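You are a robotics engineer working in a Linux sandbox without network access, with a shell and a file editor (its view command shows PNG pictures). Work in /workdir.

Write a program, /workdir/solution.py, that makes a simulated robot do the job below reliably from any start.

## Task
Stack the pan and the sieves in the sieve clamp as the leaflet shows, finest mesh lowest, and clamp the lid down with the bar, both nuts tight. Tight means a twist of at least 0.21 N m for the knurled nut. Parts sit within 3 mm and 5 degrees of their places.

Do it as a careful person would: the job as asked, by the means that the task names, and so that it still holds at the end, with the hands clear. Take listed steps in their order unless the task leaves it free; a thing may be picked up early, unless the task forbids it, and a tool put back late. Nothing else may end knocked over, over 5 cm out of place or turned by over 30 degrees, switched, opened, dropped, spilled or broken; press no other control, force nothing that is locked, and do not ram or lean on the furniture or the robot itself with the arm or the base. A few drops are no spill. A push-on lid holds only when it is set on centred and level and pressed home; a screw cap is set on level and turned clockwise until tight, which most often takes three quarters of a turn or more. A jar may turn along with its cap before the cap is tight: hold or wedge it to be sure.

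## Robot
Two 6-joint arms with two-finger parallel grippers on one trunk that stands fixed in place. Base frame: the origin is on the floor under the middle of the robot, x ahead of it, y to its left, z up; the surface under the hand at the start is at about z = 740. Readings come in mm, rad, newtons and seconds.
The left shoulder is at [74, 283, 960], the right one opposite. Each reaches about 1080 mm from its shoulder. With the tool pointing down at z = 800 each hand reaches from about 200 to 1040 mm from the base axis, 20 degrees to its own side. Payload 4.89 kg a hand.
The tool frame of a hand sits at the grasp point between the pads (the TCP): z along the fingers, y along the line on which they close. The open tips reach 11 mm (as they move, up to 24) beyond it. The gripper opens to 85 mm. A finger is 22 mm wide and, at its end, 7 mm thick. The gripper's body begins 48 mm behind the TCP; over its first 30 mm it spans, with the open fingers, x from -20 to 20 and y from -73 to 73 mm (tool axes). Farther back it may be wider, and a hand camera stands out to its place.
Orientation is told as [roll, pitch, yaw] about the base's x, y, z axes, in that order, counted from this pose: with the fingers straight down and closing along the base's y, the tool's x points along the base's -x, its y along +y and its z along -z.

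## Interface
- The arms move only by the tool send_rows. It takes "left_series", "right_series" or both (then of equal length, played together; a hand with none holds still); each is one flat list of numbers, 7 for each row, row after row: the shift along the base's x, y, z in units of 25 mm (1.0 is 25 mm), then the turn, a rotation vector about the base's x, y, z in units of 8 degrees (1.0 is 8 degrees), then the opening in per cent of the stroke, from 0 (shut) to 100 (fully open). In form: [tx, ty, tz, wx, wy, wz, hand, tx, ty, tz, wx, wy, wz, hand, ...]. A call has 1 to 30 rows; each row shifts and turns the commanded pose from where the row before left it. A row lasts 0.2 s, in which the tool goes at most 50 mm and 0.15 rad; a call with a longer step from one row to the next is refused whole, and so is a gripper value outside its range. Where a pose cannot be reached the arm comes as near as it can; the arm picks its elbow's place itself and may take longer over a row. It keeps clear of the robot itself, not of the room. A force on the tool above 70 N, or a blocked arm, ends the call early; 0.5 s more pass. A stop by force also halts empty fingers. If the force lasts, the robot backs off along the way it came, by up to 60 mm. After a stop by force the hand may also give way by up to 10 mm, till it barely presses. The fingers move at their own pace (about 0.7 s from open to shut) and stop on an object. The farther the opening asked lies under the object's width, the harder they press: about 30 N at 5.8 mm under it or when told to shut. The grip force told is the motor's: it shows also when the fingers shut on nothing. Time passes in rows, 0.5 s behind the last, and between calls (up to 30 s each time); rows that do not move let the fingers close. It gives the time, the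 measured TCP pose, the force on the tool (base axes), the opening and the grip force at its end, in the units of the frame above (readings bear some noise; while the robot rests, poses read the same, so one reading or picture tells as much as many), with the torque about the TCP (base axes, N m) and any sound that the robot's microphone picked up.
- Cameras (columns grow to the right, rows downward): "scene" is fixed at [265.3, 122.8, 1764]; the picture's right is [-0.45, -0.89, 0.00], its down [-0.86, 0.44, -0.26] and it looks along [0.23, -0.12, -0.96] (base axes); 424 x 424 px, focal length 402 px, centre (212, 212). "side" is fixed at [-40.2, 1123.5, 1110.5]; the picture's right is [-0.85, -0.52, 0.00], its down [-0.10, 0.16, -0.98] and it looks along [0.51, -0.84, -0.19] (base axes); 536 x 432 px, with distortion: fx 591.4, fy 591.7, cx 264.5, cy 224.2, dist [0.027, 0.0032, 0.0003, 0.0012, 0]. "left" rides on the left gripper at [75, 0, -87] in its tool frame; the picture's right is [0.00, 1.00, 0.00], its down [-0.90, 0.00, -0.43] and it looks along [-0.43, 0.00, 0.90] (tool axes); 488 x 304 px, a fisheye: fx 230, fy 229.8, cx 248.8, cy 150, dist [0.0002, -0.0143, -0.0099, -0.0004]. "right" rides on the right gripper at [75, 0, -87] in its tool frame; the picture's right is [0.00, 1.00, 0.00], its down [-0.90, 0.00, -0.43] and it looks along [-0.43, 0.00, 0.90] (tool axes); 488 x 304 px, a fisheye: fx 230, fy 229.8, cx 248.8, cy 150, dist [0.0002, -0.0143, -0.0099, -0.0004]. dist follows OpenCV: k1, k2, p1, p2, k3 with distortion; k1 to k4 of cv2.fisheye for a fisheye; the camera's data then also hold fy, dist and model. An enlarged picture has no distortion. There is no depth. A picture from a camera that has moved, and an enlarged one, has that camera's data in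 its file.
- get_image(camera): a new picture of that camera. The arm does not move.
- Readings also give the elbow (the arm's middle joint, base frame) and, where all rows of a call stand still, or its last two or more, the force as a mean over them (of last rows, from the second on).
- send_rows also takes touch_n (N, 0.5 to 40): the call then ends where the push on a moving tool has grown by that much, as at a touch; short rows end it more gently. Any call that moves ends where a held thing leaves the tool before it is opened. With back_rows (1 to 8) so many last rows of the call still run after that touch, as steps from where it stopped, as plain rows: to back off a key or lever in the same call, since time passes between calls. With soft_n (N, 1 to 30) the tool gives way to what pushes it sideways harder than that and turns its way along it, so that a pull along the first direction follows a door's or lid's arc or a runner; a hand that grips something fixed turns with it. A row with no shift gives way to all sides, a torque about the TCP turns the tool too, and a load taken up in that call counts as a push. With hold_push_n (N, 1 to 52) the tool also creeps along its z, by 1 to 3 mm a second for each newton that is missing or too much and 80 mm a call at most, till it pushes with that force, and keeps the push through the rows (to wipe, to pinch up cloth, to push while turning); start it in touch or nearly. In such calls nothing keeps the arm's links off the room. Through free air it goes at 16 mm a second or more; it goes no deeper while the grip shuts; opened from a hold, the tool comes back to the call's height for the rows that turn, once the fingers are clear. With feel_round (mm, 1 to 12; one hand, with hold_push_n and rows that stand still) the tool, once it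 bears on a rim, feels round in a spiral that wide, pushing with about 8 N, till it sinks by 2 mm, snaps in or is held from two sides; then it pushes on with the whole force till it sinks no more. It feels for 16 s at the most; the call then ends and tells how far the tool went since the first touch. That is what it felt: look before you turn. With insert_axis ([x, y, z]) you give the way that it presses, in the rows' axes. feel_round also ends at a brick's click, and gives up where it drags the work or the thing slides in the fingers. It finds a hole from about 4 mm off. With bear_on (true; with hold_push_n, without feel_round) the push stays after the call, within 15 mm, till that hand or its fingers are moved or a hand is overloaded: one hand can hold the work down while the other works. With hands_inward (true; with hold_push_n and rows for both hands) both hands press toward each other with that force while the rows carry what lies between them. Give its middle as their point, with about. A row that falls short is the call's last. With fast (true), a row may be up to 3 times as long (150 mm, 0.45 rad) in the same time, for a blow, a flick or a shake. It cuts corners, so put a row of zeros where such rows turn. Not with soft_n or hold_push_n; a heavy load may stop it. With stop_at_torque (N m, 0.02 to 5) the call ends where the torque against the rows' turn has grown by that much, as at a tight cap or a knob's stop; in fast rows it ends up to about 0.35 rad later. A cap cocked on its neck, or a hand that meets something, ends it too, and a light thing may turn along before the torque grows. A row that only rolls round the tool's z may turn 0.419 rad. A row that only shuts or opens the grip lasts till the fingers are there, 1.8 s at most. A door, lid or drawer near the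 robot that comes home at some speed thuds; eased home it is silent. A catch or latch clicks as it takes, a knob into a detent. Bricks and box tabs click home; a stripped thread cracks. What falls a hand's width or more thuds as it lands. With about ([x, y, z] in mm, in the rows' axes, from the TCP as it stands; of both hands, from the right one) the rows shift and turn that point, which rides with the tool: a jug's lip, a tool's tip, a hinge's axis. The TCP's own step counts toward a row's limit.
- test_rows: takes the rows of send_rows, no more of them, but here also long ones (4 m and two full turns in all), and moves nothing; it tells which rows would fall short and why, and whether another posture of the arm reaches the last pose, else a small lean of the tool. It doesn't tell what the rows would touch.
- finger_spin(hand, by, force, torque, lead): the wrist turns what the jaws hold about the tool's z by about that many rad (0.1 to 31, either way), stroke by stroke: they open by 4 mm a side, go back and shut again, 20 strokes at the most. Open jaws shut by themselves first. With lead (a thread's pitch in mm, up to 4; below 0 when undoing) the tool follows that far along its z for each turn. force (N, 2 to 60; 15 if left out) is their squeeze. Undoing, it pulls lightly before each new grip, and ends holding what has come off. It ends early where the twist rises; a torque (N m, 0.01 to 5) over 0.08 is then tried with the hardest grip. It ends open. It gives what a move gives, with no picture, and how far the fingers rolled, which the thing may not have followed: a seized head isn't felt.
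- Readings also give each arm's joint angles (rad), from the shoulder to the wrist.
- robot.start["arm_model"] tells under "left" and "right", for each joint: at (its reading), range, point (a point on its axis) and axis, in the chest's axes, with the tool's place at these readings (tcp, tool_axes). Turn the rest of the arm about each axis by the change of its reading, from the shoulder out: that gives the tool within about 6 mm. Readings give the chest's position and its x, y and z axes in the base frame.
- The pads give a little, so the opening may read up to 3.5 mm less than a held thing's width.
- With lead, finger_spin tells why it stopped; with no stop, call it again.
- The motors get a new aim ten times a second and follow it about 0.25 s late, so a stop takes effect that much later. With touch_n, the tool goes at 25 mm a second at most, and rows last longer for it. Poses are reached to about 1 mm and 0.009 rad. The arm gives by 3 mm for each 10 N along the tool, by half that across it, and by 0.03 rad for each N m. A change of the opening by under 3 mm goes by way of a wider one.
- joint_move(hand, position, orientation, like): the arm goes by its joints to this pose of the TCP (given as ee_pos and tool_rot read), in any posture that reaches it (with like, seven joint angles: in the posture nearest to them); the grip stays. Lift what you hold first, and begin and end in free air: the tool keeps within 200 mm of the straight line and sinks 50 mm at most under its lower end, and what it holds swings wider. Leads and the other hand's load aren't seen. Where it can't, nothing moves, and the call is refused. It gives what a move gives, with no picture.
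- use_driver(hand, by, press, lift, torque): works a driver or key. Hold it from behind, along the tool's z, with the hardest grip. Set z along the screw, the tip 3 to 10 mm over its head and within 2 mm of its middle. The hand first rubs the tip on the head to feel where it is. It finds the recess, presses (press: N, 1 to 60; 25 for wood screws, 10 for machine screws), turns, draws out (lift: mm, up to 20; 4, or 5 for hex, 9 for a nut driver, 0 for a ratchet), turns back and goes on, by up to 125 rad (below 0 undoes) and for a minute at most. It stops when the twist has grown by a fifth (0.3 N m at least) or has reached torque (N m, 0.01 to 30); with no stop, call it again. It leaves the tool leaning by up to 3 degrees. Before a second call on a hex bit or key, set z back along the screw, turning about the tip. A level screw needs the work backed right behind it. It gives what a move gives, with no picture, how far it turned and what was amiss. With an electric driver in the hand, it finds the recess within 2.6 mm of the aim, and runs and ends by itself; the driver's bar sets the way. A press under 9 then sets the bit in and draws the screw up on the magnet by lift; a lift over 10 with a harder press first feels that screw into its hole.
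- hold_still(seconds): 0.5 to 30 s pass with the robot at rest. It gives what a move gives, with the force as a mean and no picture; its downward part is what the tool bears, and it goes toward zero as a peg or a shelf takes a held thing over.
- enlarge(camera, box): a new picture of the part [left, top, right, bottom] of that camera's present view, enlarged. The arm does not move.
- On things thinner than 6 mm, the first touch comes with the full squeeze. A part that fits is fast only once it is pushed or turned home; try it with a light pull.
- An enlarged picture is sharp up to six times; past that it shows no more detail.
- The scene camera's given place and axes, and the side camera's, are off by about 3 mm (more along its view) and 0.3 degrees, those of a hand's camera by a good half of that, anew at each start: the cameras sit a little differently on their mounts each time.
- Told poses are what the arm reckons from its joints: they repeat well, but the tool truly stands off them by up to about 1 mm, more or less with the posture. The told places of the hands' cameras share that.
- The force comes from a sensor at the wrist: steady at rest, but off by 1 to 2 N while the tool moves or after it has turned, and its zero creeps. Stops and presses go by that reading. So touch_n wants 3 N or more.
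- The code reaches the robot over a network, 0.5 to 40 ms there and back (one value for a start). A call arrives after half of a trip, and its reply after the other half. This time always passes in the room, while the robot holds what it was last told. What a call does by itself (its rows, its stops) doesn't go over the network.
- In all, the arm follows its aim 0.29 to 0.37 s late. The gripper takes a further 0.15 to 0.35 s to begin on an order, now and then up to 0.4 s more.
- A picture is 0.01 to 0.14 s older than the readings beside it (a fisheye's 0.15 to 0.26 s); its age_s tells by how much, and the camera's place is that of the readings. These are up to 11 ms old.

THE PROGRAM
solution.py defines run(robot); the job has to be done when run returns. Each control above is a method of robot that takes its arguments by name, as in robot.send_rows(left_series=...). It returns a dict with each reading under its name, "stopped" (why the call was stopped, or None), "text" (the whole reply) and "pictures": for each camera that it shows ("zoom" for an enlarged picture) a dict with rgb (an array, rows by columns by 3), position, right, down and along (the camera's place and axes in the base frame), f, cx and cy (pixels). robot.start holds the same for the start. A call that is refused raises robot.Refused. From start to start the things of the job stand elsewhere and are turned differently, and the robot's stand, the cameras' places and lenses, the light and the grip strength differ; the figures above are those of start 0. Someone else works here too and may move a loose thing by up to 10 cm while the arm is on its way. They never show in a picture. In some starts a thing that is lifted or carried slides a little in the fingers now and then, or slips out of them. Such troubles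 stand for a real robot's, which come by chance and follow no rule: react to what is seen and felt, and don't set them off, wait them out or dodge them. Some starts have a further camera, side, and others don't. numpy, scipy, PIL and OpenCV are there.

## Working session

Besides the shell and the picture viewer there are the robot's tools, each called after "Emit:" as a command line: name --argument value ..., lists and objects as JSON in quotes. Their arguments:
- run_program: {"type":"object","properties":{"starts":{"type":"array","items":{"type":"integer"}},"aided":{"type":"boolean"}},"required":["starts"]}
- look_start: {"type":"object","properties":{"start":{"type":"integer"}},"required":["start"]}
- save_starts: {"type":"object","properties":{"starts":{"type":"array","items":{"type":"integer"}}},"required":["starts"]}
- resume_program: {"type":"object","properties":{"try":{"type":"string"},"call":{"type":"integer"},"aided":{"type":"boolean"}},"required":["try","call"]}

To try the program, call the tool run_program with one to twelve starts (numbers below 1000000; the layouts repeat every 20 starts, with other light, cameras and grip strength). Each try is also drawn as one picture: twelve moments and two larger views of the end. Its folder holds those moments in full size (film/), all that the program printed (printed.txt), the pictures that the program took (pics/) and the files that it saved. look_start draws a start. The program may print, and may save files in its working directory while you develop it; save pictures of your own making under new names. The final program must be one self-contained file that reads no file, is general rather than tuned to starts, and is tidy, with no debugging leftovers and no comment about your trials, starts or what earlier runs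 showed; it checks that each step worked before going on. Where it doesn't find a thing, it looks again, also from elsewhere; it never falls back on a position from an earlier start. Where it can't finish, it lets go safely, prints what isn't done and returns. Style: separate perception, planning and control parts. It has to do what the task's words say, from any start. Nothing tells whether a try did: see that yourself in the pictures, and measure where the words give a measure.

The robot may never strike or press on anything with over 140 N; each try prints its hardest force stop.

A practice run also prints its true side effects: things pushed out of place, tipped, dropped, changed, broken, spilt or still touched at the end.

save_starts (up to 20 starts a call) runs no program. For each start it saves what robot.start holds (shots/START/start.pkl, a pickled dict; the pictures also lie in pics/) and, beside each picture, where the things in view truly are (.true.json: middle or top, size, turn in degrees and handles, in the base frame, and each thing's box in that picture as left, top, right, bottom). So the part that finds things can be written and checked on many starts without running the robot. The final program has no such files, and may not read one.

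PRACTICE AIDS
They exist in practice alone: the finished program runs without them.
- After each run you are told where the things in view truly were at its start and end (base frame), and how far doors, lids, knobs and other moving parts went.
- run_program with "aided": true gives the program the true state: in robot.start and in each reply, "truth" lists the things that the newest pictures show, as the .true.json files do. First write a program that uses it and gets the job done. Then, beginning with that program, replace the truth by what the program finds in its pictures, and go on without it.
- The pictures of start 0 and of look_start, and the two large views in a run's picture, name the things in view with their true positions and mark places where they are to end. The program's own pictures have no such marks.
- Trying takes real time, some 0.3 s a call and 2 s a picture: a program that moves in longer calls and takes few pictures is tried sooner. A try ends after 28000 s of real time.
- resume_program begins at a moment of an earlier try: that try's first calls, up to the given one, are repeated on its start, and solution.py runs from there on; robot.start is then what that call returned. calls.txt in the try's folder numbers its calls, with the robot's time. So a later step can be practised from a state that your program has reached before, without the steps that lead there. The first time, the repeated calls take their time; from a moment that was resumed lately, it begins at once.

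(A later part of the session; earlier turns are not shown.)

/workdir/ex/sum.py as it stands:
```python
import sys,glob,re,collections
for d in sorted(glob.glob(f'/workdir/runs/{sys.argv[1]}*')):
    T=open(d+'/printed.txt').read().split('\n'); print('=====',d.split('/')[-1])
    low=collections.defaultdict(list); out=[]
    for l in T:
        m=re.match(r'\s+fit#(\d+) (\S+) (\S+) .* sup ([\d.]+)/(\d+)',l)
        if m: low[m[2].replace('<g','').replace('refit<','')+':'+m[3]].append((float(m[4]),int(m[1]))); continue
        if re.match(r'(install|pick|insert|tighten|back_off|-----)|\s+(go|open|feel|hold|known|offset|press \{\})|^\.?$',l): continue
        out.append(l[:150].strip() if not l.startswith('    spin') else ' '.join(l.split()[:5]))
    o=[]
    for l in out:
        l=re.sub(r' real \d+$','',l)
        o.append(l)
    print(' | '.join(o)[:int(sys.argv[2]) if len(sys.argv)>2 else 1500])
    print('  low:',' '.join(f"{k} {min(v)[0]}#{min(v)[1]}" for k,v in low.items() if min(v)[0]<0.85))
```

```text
truly, at the start (base frame, mm): sieve clamp middle [558.0, -55.0, 843.0], turned 121.0 degrees; sieve pan middle [760.0, -254.0, 758.0], turned 21.0 degrees; purple sieve middle [767.0, 35.0, 754.0], turned -19.0 degrees; blue sieve middle [585.0, 320.0, 758.0], turned -93.0 degrees; green sieve middle [779.0, -415.0, 758.0], turned -20.0 degrees; yellow sieve middle [613.0, 422.0, 756.0], turned 169.0 degrees; orange sieve middle [458.0, 146.0, 754.0], turned 27.0 degrees; red sieve middle [776.0, -92.0, 754.0], turned -50.0 degrees; sieve lid middle [693.0, 315.0, 761.0], turned -93.0 degrees; clamp bar middle [684.0, -335.0, 750.0], turned 178.0 degrees; knurled nut middle [671.0, -437.0, 752.0], turned 80.0 degrees; knurled nut middle [626.0, -388.0, 752.0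], turned 95.0 degrees; sieve tray middle [690.0, 259.0, 745.0], turned -93.0 degrees; sieve clamp tray middle [697.0, -333.0, 746.0], turned -90.0 degrees
truly, at the end (base frame, mm): sieve clamp middle [558.0, -55.0, 843.0], turned 122.0 degrees; sieve pan middle [559.0, -55.0, 772.0], turned -57.0 degrees; purple sieve middle [559.0, -56.0, 794.0], turned -57.0 degrees; blue sieve middle [559.0, -55.0, 816.0], turned -59.0 degrees; green sieve middle [559.0, -55.0, 838.0], turned 122.0 degrees; yellow sieve middle [559.0, -55.0, 860.0], turned 122.0 degrees; orange sieve middle [559.0, -54.0, 882.0], turned -59.0 degrees; red sieve middle [559.0, -53.0, 904.0], turned -58.0 degrees; sieve lid middle [559.0, -53.0, 929.0], turned -107.0 degrees; clamp bar middle [558.0, -55.0, 927.0], turned 121.0 degrees; knurled nut middle [526.0, -2.0, 942.0], turned -109.0 degrees; knurled nut middle [591.0, -108.0, 941.0], turned 130.0 degrees
  0.5 -0.5]
Not done: the first nut is not tight; the second nut is not tight
END real 3814 cpu 70
--------------------------------------------------------------------------------------------------------------------------------------------------------------------------------------------------------------------------------------------------------------------------------------------------------------------------------------------------------------------------------------------------------------------------------------------------------------------------------------------------------------------------------------------------------------------------------------------------------------------------------------------------------------------------------------------------------------------------------------------------------------------------------------------------------------------------------------------------------------------------------------------------------------------------------------------------------------------------------------------------------------------------------------------------------------------------------------------------------------------------------------------------------------------------------------------------------------------------------------------------------------------------------------------------------------------------------------------------------------------------------------------------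----------------------------------------------------------------------------------------------------------------------------------------------------------------------------------------------------------------------------------------------------------------------------------------------------------------------------------------------------------------------------------------------------------------------------------------------------------------------------------------------------------------------------------------------------------------------------------------------------------------------------------------------------------------------------------------------------------------------------------------------------------------------------------------------------------------------------------------------------------------------------------------------------------------------------------------------------------------------------------------------------------------------------------------------------------------------------------------------

start 135: the program ran to its end; ended at 884 s after 288 calls; force stops 0; side effects: none; picture: runs/017_start135/film.png
truly, at the start (base frame, mm): sieve clamp middle [775.0, -137.0, 843.0], turned 73.0 degrees; sieve pan middle [667.0, -347.0, 758.0], turned -54.0 degrees; purple sieve middle [803.0, 64.0, 758.0], turned -90.0 degrees; blue sieve middle [538.0, -134.0, 754.0], turned 10.0 degrees; green sieve middle [799.0, -419.0, 758.0], turned -143.0 degrees; yellow sieve middle [581.0, 201.0, 758.0], turned -28.0 degrees; orange sieve middle [803.0, 176.0, 758.0], turned -90.0 degrees; red sieve middle [661.0, 47.0, 758.0], turned -86.0 degrees; sieve lid middle [695.0, 176.0, 761.0], turned -90.0 degrees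; clamp bar middle [412.0, -168.0, 746.0], turned 125.0 degrees; knurled nut middle [511.0, -476.0, 750.0], turned -84.0 degrees; knurled nut middle [625.0, -528.0, 752.0], turned -110.0 degrees; sieve clamp tray middle [689.0, -426.0, 746.0], turned -90.0 degrees; sieve tray middle [695.0, 120.0, 745.0], turned -90.0 degrees; sieve stack leaflet middle [980.0, -109.0, 873.0], turned -90.0 degrees
truly, at the end (base frame, mm): sieve clamp middle [775.0, -137.0, 843.0], turned 73.0 degrees; sieve pan middle [775.0, -137.0, 772.0], turned -108.0 degrees; purple sieve middle [775.0, -137.0, 794.0], turned -108.0 degrees; blue sieve middle [775.0, -137.0, 816.0], turned 71.0 degrees; green sieve middle [776.0, -137.0, 838.0], turned -108.0 degrees; yellow sieve middle [776.0, -137.0, 860.0], turned -106.0 degrees; orange sieve middle [775.0, -137.0, 882.0], turned -107.0 degrees; red sieve middle [775.0, -136.0, 904.0], turned -108.0 degrees; sieve lid middle [775.0, -136.0, 929.0], turned -108.0 degrees; clamp bar middle [775.0, -137.0, 927.0], turned -107.0 degrees; knurled nut middle [757.0, -196.0, 941.0], turned -39.0 degrees; knurled nut middle [794.0, -78.0, 941.0], turned 27.0 degrees
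aw 90 tilt 0.3 F[1.9, -1.8, -1.4] w 42.5 t 883.5   err [ 1.  -0.8  0.9]
Done.
END real 1901 cpu 50
---------------------------------------------------------------------------------------------------------------------------------------------------------------------------------------------------------------------------------------------------------------------------------------------------------------------------------------------------------------------------------------------------------------------------------------------------------------------------------------------------------------------------------------------------------------------------------------------------------------------------------------------------------------------------------------------------------------------------------------------------------------------------------------------------------------------------------------------------------------------------------------------------------------------------------------------------------------------------------------------------------------------------------------------------------------------------------------------------------------------------------------------------------------------------------------------------------------------------------------------------------------------------------------------------------------------------------------------------------------------------------------------------------------------------------------------------------------------------------------------------------------------------------------------------------------------------------------------------------------------------------------------------------------------------------------------------------------------------------------------------------------------------------------------------------------------------------------------------------------------------------------------------------------------------------------------------------------------------------------------------------------------------------------------------------------------------------------------------------------------------------------------------------------------------------------------------------------------------------------------------------------------------------------------------------------------------------------------------------------------------------------------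---------------------------------------------------------------------------------------------------
```

```bash
cd /workdir; cp -r src /workdir/v/src_017; sed -i "s/out.append(l\[:150\]/out.append(l[:95]/" ex/sum.py; python3 - <<'EOF'
s=open('/workdir/ex/sum.py').read()
s=s.replace("        o.append(l)\n","        l=l.replace('np.float64','').replace('is not where it was looked for','NOTTHERE').replace('first nut','n1').replace('second nut','n2')\n        if l.startswith('PROBE'): continue\n        l=re.sub(r'(\\d\\.\\d\\d)\\d+',r'\\1',l)\n        o.append(l)\n")
open('/workdir/ex/sum.py','w').write(s)
EOF
python3 ex/sum.py 017 640
```

```text
===== 017_start121
survey | bar: the bar sits askew | spin ((35.18),) (35.18, False) r | gap -0.6 | set_aside right | spin ((35.18),) (35.18, False) r | gap -1.0 | gap 0.1 | spin (25, 0.32) (4.20, True) | gap -0.8 | gap -0.1 | spin (25, 0.32) (2.63, True) | gap -0.4 | gap -0.9 | spin (25, 0.32) (7.94, True) | gap -1.7 | gap -0.3 | gap -0.5 | gap -0.8 | gap -0.9 | Done. | END real 2095 cpu 56
  low: check_clamp:CLAMP+ 0.77#46 sight_seat:SIEVE 0.83#57 inspect:LID 0.81#59 measure_hold:LID 0.83#61
===== 017_start122
survey | set_aside left | set_aside left | drag bar | spin ((35.18),) (35.18, False) r | gap -0.7 | spin ((35.18),) (35.18, False) r | gap -1.7 | gap -0.4 | spin (25, 0.32) (3.56, True) | gap -1.3 | gap -0.3 | spin (25, 0.32) (1.72, True) | gap -0.5 | gap -1.1 | spin (25, 0.32) (0.27, True) | gap -0.9 | gap -0.7 | gap -0.6 | gap -0.9 | gap -1.0 | Done. | END real 1983 cpu 59
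  low: check_clamp:CLAMP+ 0.75#68 sight_seat:CLAMP 0.84#9
===== 017_start125
survey | blue sieve: the left arm has no free way | blue sieve: the blue sieve NOTTHERE | survey | green sieve: the left arm has no free way | bar: the bar sits askew | spin ((35.18),) (35.18, False) r | gap -1.4 | spin ((35.18),) (35.18, False) r | gap -3.1 | gap -0.9 | spin (25, 0.32) (3.77, True) | gap -2.1 | gap -1.0 | spin (25, 0.32) (2.98, True) | gap -1.2 | gap -2.0 | spin (25, 0.32) (12.39, True) | gap -2.7 | gap -1.1 | gap -1.2 | gap -2.2 | gap -2.2 | Done. | END real 2134 cpu 68
  low: hover:SIEVE 0.12#20 check_clamp:CLAMP+ 0.76#89 check_clamp<insert:ROD_TIP 0.58#98 sight_seat:CLAMP 0.82#9 inspect:LID 0.83#62
===== 017_start126
survey | bar: the bar sits askew | drag bar | bar: there is no room for the fingers round the bar | bar: the bar NOTTHERE | survey | search_table bar | bar: the bar NOTTHERE | survey | search_table clamp | bar: the bar NOTTHERE | survey | search_table clamp | bar: the bar NOTTHERE | survey | search_table clamp | bar: the bar NOTTHERE | survey | search_table clamp | bar: the bar NOTTHERE | gave up on the bar | Not done: the bar is not in the clamp; the n1 is not in the clamp; the n2 is not | END real 1059 cpu 215
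  low: sight_seat:CLAMP 0.83#9 inspect:BAR 0.12#81 hover:BAR 0.59#77
===== 017_start127
survey | pan: the pan NOTTHERE | survey | drag bar | spin ((35.18),) (35.18, False) r | gap -0.6 | spin ((35.18),) (35.18, False) r | gap -1.0 | gap -0.4 | spin (25, 0.32) (3.66, True) | gap -0.5 | gap 0.3 | spin (25, 0.32) (1.65, True) | gap -2.0 | gap -0.1 | spin (25, 0.32) (0.0, True) | gap -0.6 | gap -0.3 | gap 0.1 | gap -0.8 | gap -0.9 | Done. | END real 1844 cpu 71
  low: hover:SIEVE 0.07#4 check_clamp<insert:ROD_TIP 0.84#83 sight_seat:SIEVE 0.83#20
===== 017_start128
survey | green sieve: the green sieve NOTTHERE | survey | spin ((35.18),) (35.18, False) r | gap -1.6 | spin ((35.18),) (35.18, False) r | gap -0.5 | gap -1.2 | spin (25, 0.32) (3.75, True) | gap -1.7 | gap -0.4 | spin (25, 0.32) (1.72, True) | gap -1.7 | gap -1.4 | spin (25, 0.32) (3.54, True) | gap -1.6 | gap -0.6 | gap -1.1 | gap -1.6 | gap -1.9 | Done. | END real 1890 cpu 68
  low: find_leaflet<survey:LEAFLET 0.78#2 hover:SIEVE 0.28#28 check_clamp:CLAMP+ 0.59#81 check_clamp<insert:ROD_TIP 0.0#82 sight_seat:CLAMP 0.83#9 sight_seat:SIEVE 0.8#36 inspect:LID 0.84#62
===== 017_start129
survey | spin ((35.18),) (35.18, False) l | gap -1.0 | spin ((35.18),) (35.18, False) r | gap -0.8 | gap 0.2 | spin (25, 0.32) (3.54, True) | gap -0.1 | gap -0.2 | spin (25, 0.32) (2.04, True) | gap 0.0 | gap -0.0 | spin (25, 0.32) (0.0, True) | gap -0.8 | gap 0.2 | gap -0.6 | gap -0.2 | gap -0.7 | Done. | END real 1828 cpu 54
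  low: check_clamp:CLAMP+ 0.75#86
===== 017_start130
survey | bar: the fingers met something on the way to the bar | drag bar | set_aside right | spin ((35.18),) (35.18, False) l | gap -1.6 | spin ((35.18),) (35.18, False) l | gap 0.1 | gap 0.6 | spin (25, 0.32) (3.59, True) | gap -0.5 | gap 0.6 | spin (25, 0.32) (1.36, True) | gap -1.6 | gap -0.1 | spin (25, 0.32) (0.0, True) | gap -0.3 | gap 0.0 | gap -0.2 | gap -0.4 | gap -1.0 | Done. | END real 2032 cpu 59
  low: check_clamp:CLAMP+ 0.83#6 check_clamp<insert:ROD_TIP 0.84#39 sight_seat:CLAMP 0.8#9
===== 017_start131
survey | pan: the pan NOTTHERE | survey | bar: the bar sits askew | spin ((35.18),) (35.18, False) r | gap -0.6 | n2: the fingers met something on the way to the n2 | spin ((35.18),) (35.18, False) r | gap -2.1 | gap -1.1 | spin (25, 0.32) (3.57, True) | gap -1.6 | gap -0.7 | spin (25, 0.32) (1.72, True) | gap -1.4 | gap -2.3 | spin (25, 0.32) (0.12, True) | gap -1.2 | gap -1.1 | gap -0.8 | gap -2.1 | gap -0.9 | Done. | END real 1888 cpu 68
  low: hover:SIEVE 0.11#4 check_clamp:CLAMP+ 0.71#89 sight_seat:CLAMP 0.78#12 sight_seat:SIEVE 0.79#20 measure_hold:BAR 0.83#72
===== 017_start132
survey | bar: the bar sits askew | press {'feel_round': 2.5} l [ 693.4 -165.6  951.6] yaw 2 tilt 0.9 F[0.6, 8.0, 5.0] w 30.0 t | bar: the bar sits askew | bar: the left arm has no free way | bar: the left arm has no free way | bar: the left arm has no free way | bar: the left arm has no free way | bar: the left arm has no free way | bar: the left arm has no free way | gave up on the bar | left: the left arm has no free way | left: the left arm has no free way | left: the left arm has no free way | left: the left arm has no free way | left: the left arm has no free way | left: the left arm has no free way | left: the left arm has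 no 
  low: check_clamp:CLAMP+ 0.75#78
===== 017_start133
survey | purple sieve: the purple sieve NOTTHERE | survey | spin ((35.18),) (35.18, False) r | gap -1.6 | spin ((35.18),) (35.18, False) r | gap -8.5 | gap -6.0 | spin (25, 0.32) (24.99, False) | gap -6.7 | n2: the n2 is not tight on the bar | gap -6.1 | spin (25, 0.32) (24.99, False) | gap -6.7 | n2: the n2 is not tight on the bar | gap -6.0 | spin (25, 0.32) (24.99, False) | gap -6.4 | n2: the n2 is not tight on the bar | gap -6.6 | spin (25, 0.32) (24.99, False) | gap -7.1 | n2: the n2 is not tight on the bar | gap -6.6 | spin (25, 0.32) (24.99, False) | gap -6.2 | n2: the n2 is not tight on the bar | gap -6.2 | spin (25, 0.32) (
  low: hover:SIEVE 0.26#12 check_clamp:CLAMP+ 0.84#57 sight_seat:CLAMP 0.83#9
===== 017_start135
survey | spin ((35.18),) (35.18, False) r | gap -1.5 | spin ((35.18),) (35.18, False) r | gap -1.6 | gap 1.5 | spin (25, 0.32) (3.77, True) | gap -0.0 | gap 0.6 | spin (25, 0.32) (1.41, True) | gap -1.4 | gap -0.3 | spin (25, 0.32) (0.34, True) | gap 0.0 | gap 0.0 | gap 0.1 | gap -0.1 | gap -0.3 | Done. | END real 1901 cpu 50
  low: check_clamp:CLAMP+ 0.82#78 check_clamp<insert:ROD_TIP 0.84#39 inspect:BAR 0.81#67
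```

```bash
cd /workdir && wc -l src/*.py ex/hooks.py && cat src/70_job.py
```

```text
  208 src/10_geometry.py
  128 src/20_shapes.py
  184 src/30_fit.py
  124 src/40_survey.py
  343 src/50_planning.py
  140 src/60_hand.py
  394 src/70_job.py
   67 ex/hooks.py
 1588 total
# ======================================================================================
# Control: the job
# ======================================================================================

ATTEMPTS = 8
TIGHTENING_TORQUE = 0.32


class Job:
    def __init__(self, robot):
        self.robot = robot
        self.hands = [Hand(robot, side) for side in ("left", "right")]
        self.arms = [hand.arm for hand in self.hands]
        self.calibrated = [hand for hand in self.hands if hand.calibrate()]
        self.bench = Bench(find_table([View(robot.start["pictures"][camera]) for camera in ("scene", "left", "right")]))
        self.survey_due = True
        self.failed_grasps = []
        self.tight = []

    # ---- Moving about ----

    def bring(self, hand, goal):
        """Take a hand to a pose, with the other one out of the way."""
        for other in self.hands:
            if other is not hand:
                self.park(other)
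        hand.travel(goal, self.bench.travel_obstacles())

    def park(self, hand):
        if not hand.is_at(hand.rest):
            hand.travel(hand.rest, self.bench.travel_obstacles())

    # ---- Finding things ----

    def survey(self):
        """Find all loose things anew, by the scene camera with the arms out of its way."""
        bench = self.bench
        for hand in self.hands:
            self.park(hand)
        whole = View(self.robot.get_image(camera="scene")["pictures"]["scene"])
        bench.leaflet = find_leaflet(whole, bench.table) or bench.leaflet
        tile = whole.size // 3 + 8
        corners = itertools.product(*(np.linspace(0, room, 3).astype(int) for room in whole.size - tile))
        boxes = [[int(side) for side in (*corner, *(corner + tile))] for corner in corners]
        views = [View(self.robot.enlarge(camera="scene", box=box)["pictures"]["zoom"]) for box in boxes]
        bench.frames = {}
        self.take_in(views)
        bench.surveyed = dict(bench.frames)
        self.survey_due = False

    def missing(self):
        elsewhere = [*self.bench.frames, *self.bench.stacked, *(hand.load for hand in self.hands)]
        return [name for name in KINDS if name not in elsewhere]

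    def take_in(self, views):
        """Note where the views show things whose places are not known, the clamp first."""
        bench, own = self.bench, [list(view.blockers) for view in views]
        for names in (["clamp"], list(KINDS)):
            for view, blockers in zip(views, own):
                view.blockers = blockers + bench.blockers(but=None)
            taken = [frame.p for name, frame in bench.frames.items() if name not in TRAYS]
            wanted = [name for name in self.missing() if name in names]
            bench.frames.update(find_things(wanted, views, bench.table, taken))

    def search_table(self, name):
        """Look for a thing that the scene camera does not show, from over the table."""
        for x, y in itertools.product((-260, -20), (-400, -130, 130, 400)):
            pose = Frame.upright(*self.bench.table.to_world([x, y, 290]))
            for hand in self.hands[::1 if pose.p[1] > 0 else -1]:
                if Planner(hand.arm, hand.body(), self.bench.obstacles()).clearance(pose) > 15:
                    self.bring(hand, pose)
                    self.take_in([hand.look(pose.p + [70, 0, -290], 280)])
                    break
            if name in self.bench.frames:
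                return
        raise self.not_there(name)

    def ensure_known(self, name):
        if self.survey_due:
            self.survey()
        for wanted in ("clamp", name):
            if wanted in self.missing():
                self.search_table(wanted)

    def not_there(self, name):
        self.survey_due = True
        return Setback(f"the {name} is not where it was looked for")

    def refit(self, name, view, spread):
        """Measure a thing that is within the spread of where it is thought to be."""
        bench, kind = self.bench, KINDS[name]
        spread[5] *= bool(kind.period)
        fit = fit_shape(bench.shape(name), bench.frames[name], [view], spread)
        if not (fit.good(0.55) if name == "clamp" else fit.good() and has_colour(name, fit.frame, [view])):
            raise self.not_there(name)
        frame = fit.frame.unrolled(6 * DEG * (name == "bar")).levelled(kind.tilt_noise)
        bench.note(name, turned_to_labels(frame, view) if kind is SIEVE_KIND else frame)

    def inspect(self, name):
        """Measure a loose part from near by, if possible with the hand that is to take it."""
        bench, kind = self.bench, KINDS[name]
        for hand in [hand for _, hand, _ in self.grasps(name)] + self.hands:
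            pose = viewpoint(bench, hand.arm, bench.frames[name].p)
            if pose:
                self.bring(hand, pose)
                hand.set_opening(FULL_OPENING)
                if hand not in self.calibrated and hand.calibrate():
                    self.calibrated.append(hand)
                view = hand.look(bench.frames[name].p, kind.radius + 30, bench.blockers(but=name))
                return self.refit(name, view, leeway(xy=16, z=9, tilt=0.1 if kind is SIEVE_KIND else 0.3, yaw=0.1))
        raise Setback(f"the {name} is out of reach")

    # ---- Picking up and setting down ----

    def grasps(self, name):
        """(merit, hand, hold) for each hand that can take a part, the best first."""
        options = []
        for hand in self.hands:
            grasp = best_grasp(self.bench, hand.arm, name, self.failed_grasps)
            if grasp:
                options.append((grasp[0] + 8 * (not hand.is_at(hand.rest)), hand, grasp[1]))
        return sorted(options, key=lambda option: -option[0])

    def drag(self, name):
        """Slide a part that has no room round it to where it has."""
        bench, kind = self.bench, KINDS[name]
        self.failed_grasps = []
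        for hand in self.hands:
            plan = best_drag(bench, hand.arm, name, self.arms)
            if plan:
                pose, shift = plan
                hand.set_opening(kind.width - DRAG_OVERLAP)
                self.bring(hand, pose.raised(APPROACH))
                hand.feel(-UP * (APPROACH + 6), 4)
                hand.press(6, shift)
                hand.go(hand.pose.raised(APPROACH), stride=15)
                bench.frames[name] = bench.frames[name].shifted(shift)
                return
        raise Setback(f"there is no room for the fingers round the {name}")

    def hover(self, name):
        """Take the best hand over a part. Returns the hand and the hold that it is to have."""
        bench, kind = self.bench, KINDS[name]
        self.inspect(name)
        for _ in range(4):
            if not (grasps := self.grasps(name)):
                self.drag(name)
                self.inspect(name)
                continue
            _, hand, hold = grasps[0]
            hand.set_opening(kind.opening)
            self.bring(hand, (bench.frames[name] @ hold.inverse()).raised(APPROACH))
            view = hand.look(bench.frames[name].p, kind.radius + 8, bench.blockers(but=name))
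            self.refit(name, view, leeway(xy=3, z=4, tilt=0.04, yaw=0.03))
            if abs(wrap((bench.frames[name] @ hold.inverse()).yaw - hand.pose.yaw)) < 5 * DEG:
                return hand, hold
        raise Setback(f"no grasp of the {name} was found")

    def pick(self, name):
        """Take up a loose part and measure how it lies in the hand. Returns that hand."""
        bench, kind = self.bench, KINDS[name]
        hand, hold = self.hover(name)
        grasp = bench.frames[name] @ hold.inverse()
        hand.go(grasp.raised(APPROACH - 10))
        if hand.feel(grasp.p - hand.pose.p, 5) and np.linalg.norm(grasp.p - hand.pose.p) > 2:
            self.failed_grasps.append(grasp)
            raise Setback(f"the fingers met something on the way to the {name}")
        hand.set_opening(0)
        if abs(hand.width - kind.width) > 4.5:
            raise Setback(f"the fingers did not close on the {name}")
        hand.load, hand.hold = name, hold
        del bench.frames[name]
        self.failed_grasps = []
        hand.go(hand.pose.shifted(UP * APPROACH), stride=12)
        self.measure_hold(hand)
        return hand

    def measure_hold(self, hand, view=None):
        """Find how the held part lies in the hand now. The pads leave it free only in their own plane."""
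        kind = KINDS[hand.load]
        view = (view or hand.look(hand.held.p, kind.radius + 6)).within(hand.pose)
        square = hand.hold.nudged(-np.array([0, 0, 0, lean_to(hand.hold.axis)[0], 0, 0]))
        for slide, swing in ((3, 0.05), (12, 0.4)):
            spread = np.array([slide, 1, slide, 0, swing, 0.01 * bool(kind.period)])
            fit = fit_shape(kind.shape, square, [view], spread)
            if fit.good(0.75):
                hold = fit.frame.levelled(kind.tilt_noise)
                hand.hold = turned_to_labels(hold, view) if kind is SIEVE_KIND else hold
                return
        raise Setback(f"the {hand.load} cannot be made out in the hand")

    def release(self, hand):
        """Open the fingers round the held part and draw them up clear of it."""
        hand.set_opening(KINDS[hand.load].opening)
        hand.go(hand.pose.raised(APPROACH), stride=15)

    def set_aside(self, hand):
        """Set the held part on the bare table, from where it can be taken up better."""
        bench, name = self.bench, hand.load
        pose = resting_pose(bench, hand.arm, name, hand.hold, self.arms)
        if pose is None:
            raise Setback(f"there is no free place for the {name}")
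        self.bring(hand, pose.shifted(UP * APPROACH))
        hand.feel(-UP * (APPROACH + 8), 4)
        if hand.pose.p[2] > pose.p[2] + 10:
            self.survey_due = True
            raise Setback(f"something lies where the {name} was to be set down")
        bench.frames[name] = pose @ hand.hold
        self.release(hand)

    # ---- Putting parts into the clamp ----

    def placing(self, hand):
        option = best_placing(self.bench, hand.arm, hand.load, hand.hold)
        if option is None:
            raise Setback(f"the {hand.load} cannot be put in as it is held")
        return option[1]

    def check_clamp(self, hand):
        """Measure the clamp from above: by its plate, then more finely by the tip of the nearer rod."""
        bench = self.bench
        held = [(KINDS[hand.load].shape, hand.held)] if hand.load else []
        view = hand.look(np.vstack([bench.frames["clamp"].p + ring(95, 0, 8), bench.rod_tip(hand.eye).p]), 20, held)
        self.refit("clamp", view, leeway(xy=14, yaw=0.06))
        tip = bench.rod_tip(hand.eye)
        fit = fit_shape(ROD_TIP, tip, [view], leeway(xy=4))
        if fit.good():
            bench.frames["clamp"] = bench.frames["clamp"].shifted(fit.frame.p - tip.p)

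    def sight_seat(self, hand):
        """How far the held part's seat is off its expected place. The hold is measured in the same picture."""
        bench, name, kind = self.bench, hand.load, KINDS[hand.load]
        if name in NUTS:
            shape, mark, radius = ROD_TIP, bench.rod_tip(bench.seat(name).p), 12
        elif name == "bar":
            shape, mark, radius = ROD_TIP, bench.rod_tip(hand.eye), 12
        elif name == "pan":
            shape, mark, radius = CLAMP, bench.frames["clamp"], 50
        else:
            shape, mark, radius = SIEVE, bench.seat(bench.stacked[-1]), 40
        view = hand.look(np.vstack([mark.p + ring(radius, 0, 8), hand.held.p + ring(kind.radius - 6, 0, 8)]), 8)
        self.measure_hold(hand, view)
        view.blockers.append((kind.shape, hand.held))
        fit = fit_shape(shape, mark, [view], leeway(xy=4))
        if not fit.good(0.55, 20):
            raise Setback(f"the seat of the {name} cannot be made out")
        offset = fit.frame.p - mark.p
        if shape is SIEVE:   # the play is used to keep the stack on the clamp's axis
            offset -= unit(offset) * min(np.linalg.norm(offset), NEST_PLAY)
        return offset

    def insert(self, hand):
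        """Put the held part on its seat, still holding it. Returns that seat."""
        bench, name = self.bench, hand.load
        aside = np.zeros(3)
        entry = entry_over(bench, name, self.placing(hand))
        if name == "bar":   # it would hide the rods from the camera
            aside = entry.R[:, 1] * 32 * np.sign(entry.R[:, 1] @ (hand.arm.base - entry.p))
        self.bring(hand, entry.shifted(aside))
        self.check_clamp(hand)
        drop = ROD_HEIGHT - BAR_TOP + 12 if name == "bar" else NEST_DEPTH
        for _ in range(3):
            entry = entry_over(bench, name, self.placing(hand)).shifted(aside)
            over = self.placing(hand).shifted(aside + UP * (drop + (14 if name == "bar" else 33)))
            hand.go(*([entry, over] if hand.pose.p[2] > over.p[2] + 10 else [over]))
            offset = self.sight_seat(hand)
            pose = self.placing(hand).shifted(offset)
            hand.go(pose.shifted(UP * (drop + 12)), pose.shifted(UP * (drop + 3)), stride=15)
            hand.feel(-UP * (drop + 5), 5)
            hand.press(8)
            if hand.pose.p[2] - pose.p[2] > 2.5:
                hand.press(8, feel_round=2.5)
            if hand.pose.p[2] - pose.p[2] < 2.5:
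                return bench.seat(name).shifted(offset)
            hand.go(hand.pose.shifted(UP * (drop + 6)), stride=12)
        raise Setback(f"the {name} does not go down on its seat")

    def check_seated(self, hand, name, seat):
        """Look whether a part that was let go sits where it should; if it doesn't, it is loose again."""
        kind = KINDS[name]
        fit = fit_shape(kind.shape, seat, [hand.look(seat.p, kind.radius + 8)],
                        leeway(xy=5, z=6, tilt=0.12, yaw=0.03 * bool(kind.period)))
        if not fit.good():
            raise self.not_there(name)
        if np.linalg.norm(fit.frame.p - seat.p) > 3 or fit.frame.tilt > 4 * DEG:
            self.bench.frames[name] = fit.frame
            raise Setback(f"the {name} sits askew")

    def install(self, name):
        hand = next((hand for hand in self.hands if hand.load == name), None)
        self.ensure_known(name)
        for _ in range(3):
            hand = hand or self.pick(name)
            if best_placing(self.bench, hand.arm, name, hand.hold):
                break
            self.set_aside(hand)
            hand = None
        else:
            raise Setback(f"the {name} could not be taken in a way that suits its seat")
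        seat = self.insert(hand)
        if name in NUTS:
            self.run_down(hand, name)
        else:
            self.release(hand)
            self.check_seated(hand, name, seat)
        self.bench.stacked.append(name)

    # ---- The nuts ----

    def find_nut(self, hand, name):
        """From over a nut on its rod, measure it. Returns its frame and its height over the bar."""
        travel = SEATS[name].p[2] - NUT_DOWN
        middle = self.bench.seat(name).raised(-travel / 2)
        fit = fit_shape(NUT, middle, [hand.look(middle.p, 32)], leeway(xy=4, z=travel))
        if not fit.good():
            raise self.not_there(name)
        return fit.frame, fit.frame.p[2] - middle.p[2] + travel / 2

    def run_down(self, hand, name):
        """Screw a nut from the rod's tip to just over the bar."""
        travel = SEATS[name].p[2] - NUT_DOWN
        hand.spin((travel - 0.3) / THREAD_PITCH * 2 * np.pi)
        hand.go(hand.pose.raised(APPROACH), stride=15)
        self.find_nut(hand, name)

    def tighten(self, name):
        bench = self.bench
        hold = grasp_holds(NUT_KIND)[0]
        options = [(placing[0] + 20 * (not hand.is_at(hand.rest)), placing[1], hand) for hand in self.hands
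                   if (placing := best_placing(bench, hand.arm, name, hold))]
        if not options:
            raise Setback(f"the {name} is out of reach")
        _, pose, hand = max(options, key=lambda option: option[0])
        hand.set_opening(NUT_KIND.opening)
        self.bring(hand, pose.raised(APPROACH - 8))
        nut, _ = self.find_nut(hand, name)
        grasp = nut @ (bench.seat(name).inverse() @ pose)
        hand.go(grasp.raised(20))
        hand.feel(grasp.p - hand.pose.p, 5)
        _, tight = hand.spin(25, TIGHTENING_TORQUE)
        hand.go(hand.pose.raised(APPROACH), stride=15)
        _, gap = self.find_nut(hand, name)
        if not tight or gap > 2.5:
            raise Setback(f"the {name} is not tight on the bar")
        self.tight.append(name)

    # ---- The whole ----

    def back_off(self):
        """After a setback, get the hands free of whatever they touch."""
        for hand in self.hands:
            if not hand.is_at(hand.rest):
                if not hand.load and hand.opening < hand.width - 3:
                    hand.set_opening(min(hand.width + 10, FULL_OPENING))
                hand.go(hand.pose.shifted(UP * 25), stride=12)
        self.survey_due |= any(name in PARTS for name in self.missing())

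    def persist(self, step, name):
        """Do a step, and do it again after a setback."""
        for attempt in range(ATTEMPTS):
            try:
                if attempt:
                    self.back_off()
                return step(name)
            except (Setback, self.robot.Refused) as setback:
                print(f"{name}: {setback}")
        raise Setback(f"gave up on the {name}")

    def work(self):
        for name in PARTS:
            self.persist(self.install, name)
        for name in (*NUTS[::-1], NUTS[1]):
            self.persist(self.tighten, name)

    def leave(self, side):
        """Set down what a hand still holds, and take it away from the work."""
        hand = next(hand for hand in self.hands if hand.side == side)
        if hand.load:
            self.set_aside(hand)
        self.park(hand)

    def undone(self):
        return ([f"the {name} is not in the clamp" for name in PARTS if name not in self.bench.stacked]
                + [f"the {name} is not tight" for name in NUTS if name not in self.tight])


def run(robot):
    job = Job(robot)
    for step, arguments in ((job.work, ()), (job.persist, (job.leave, "left")), (job.persist, (job.leave, "right"))):
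        try:
            step(*arguments)
        except Setback as setback:
            print(setback)
    print("Not done: " + "; ".join(job.undone()) if job.undone() else "Done.")
```

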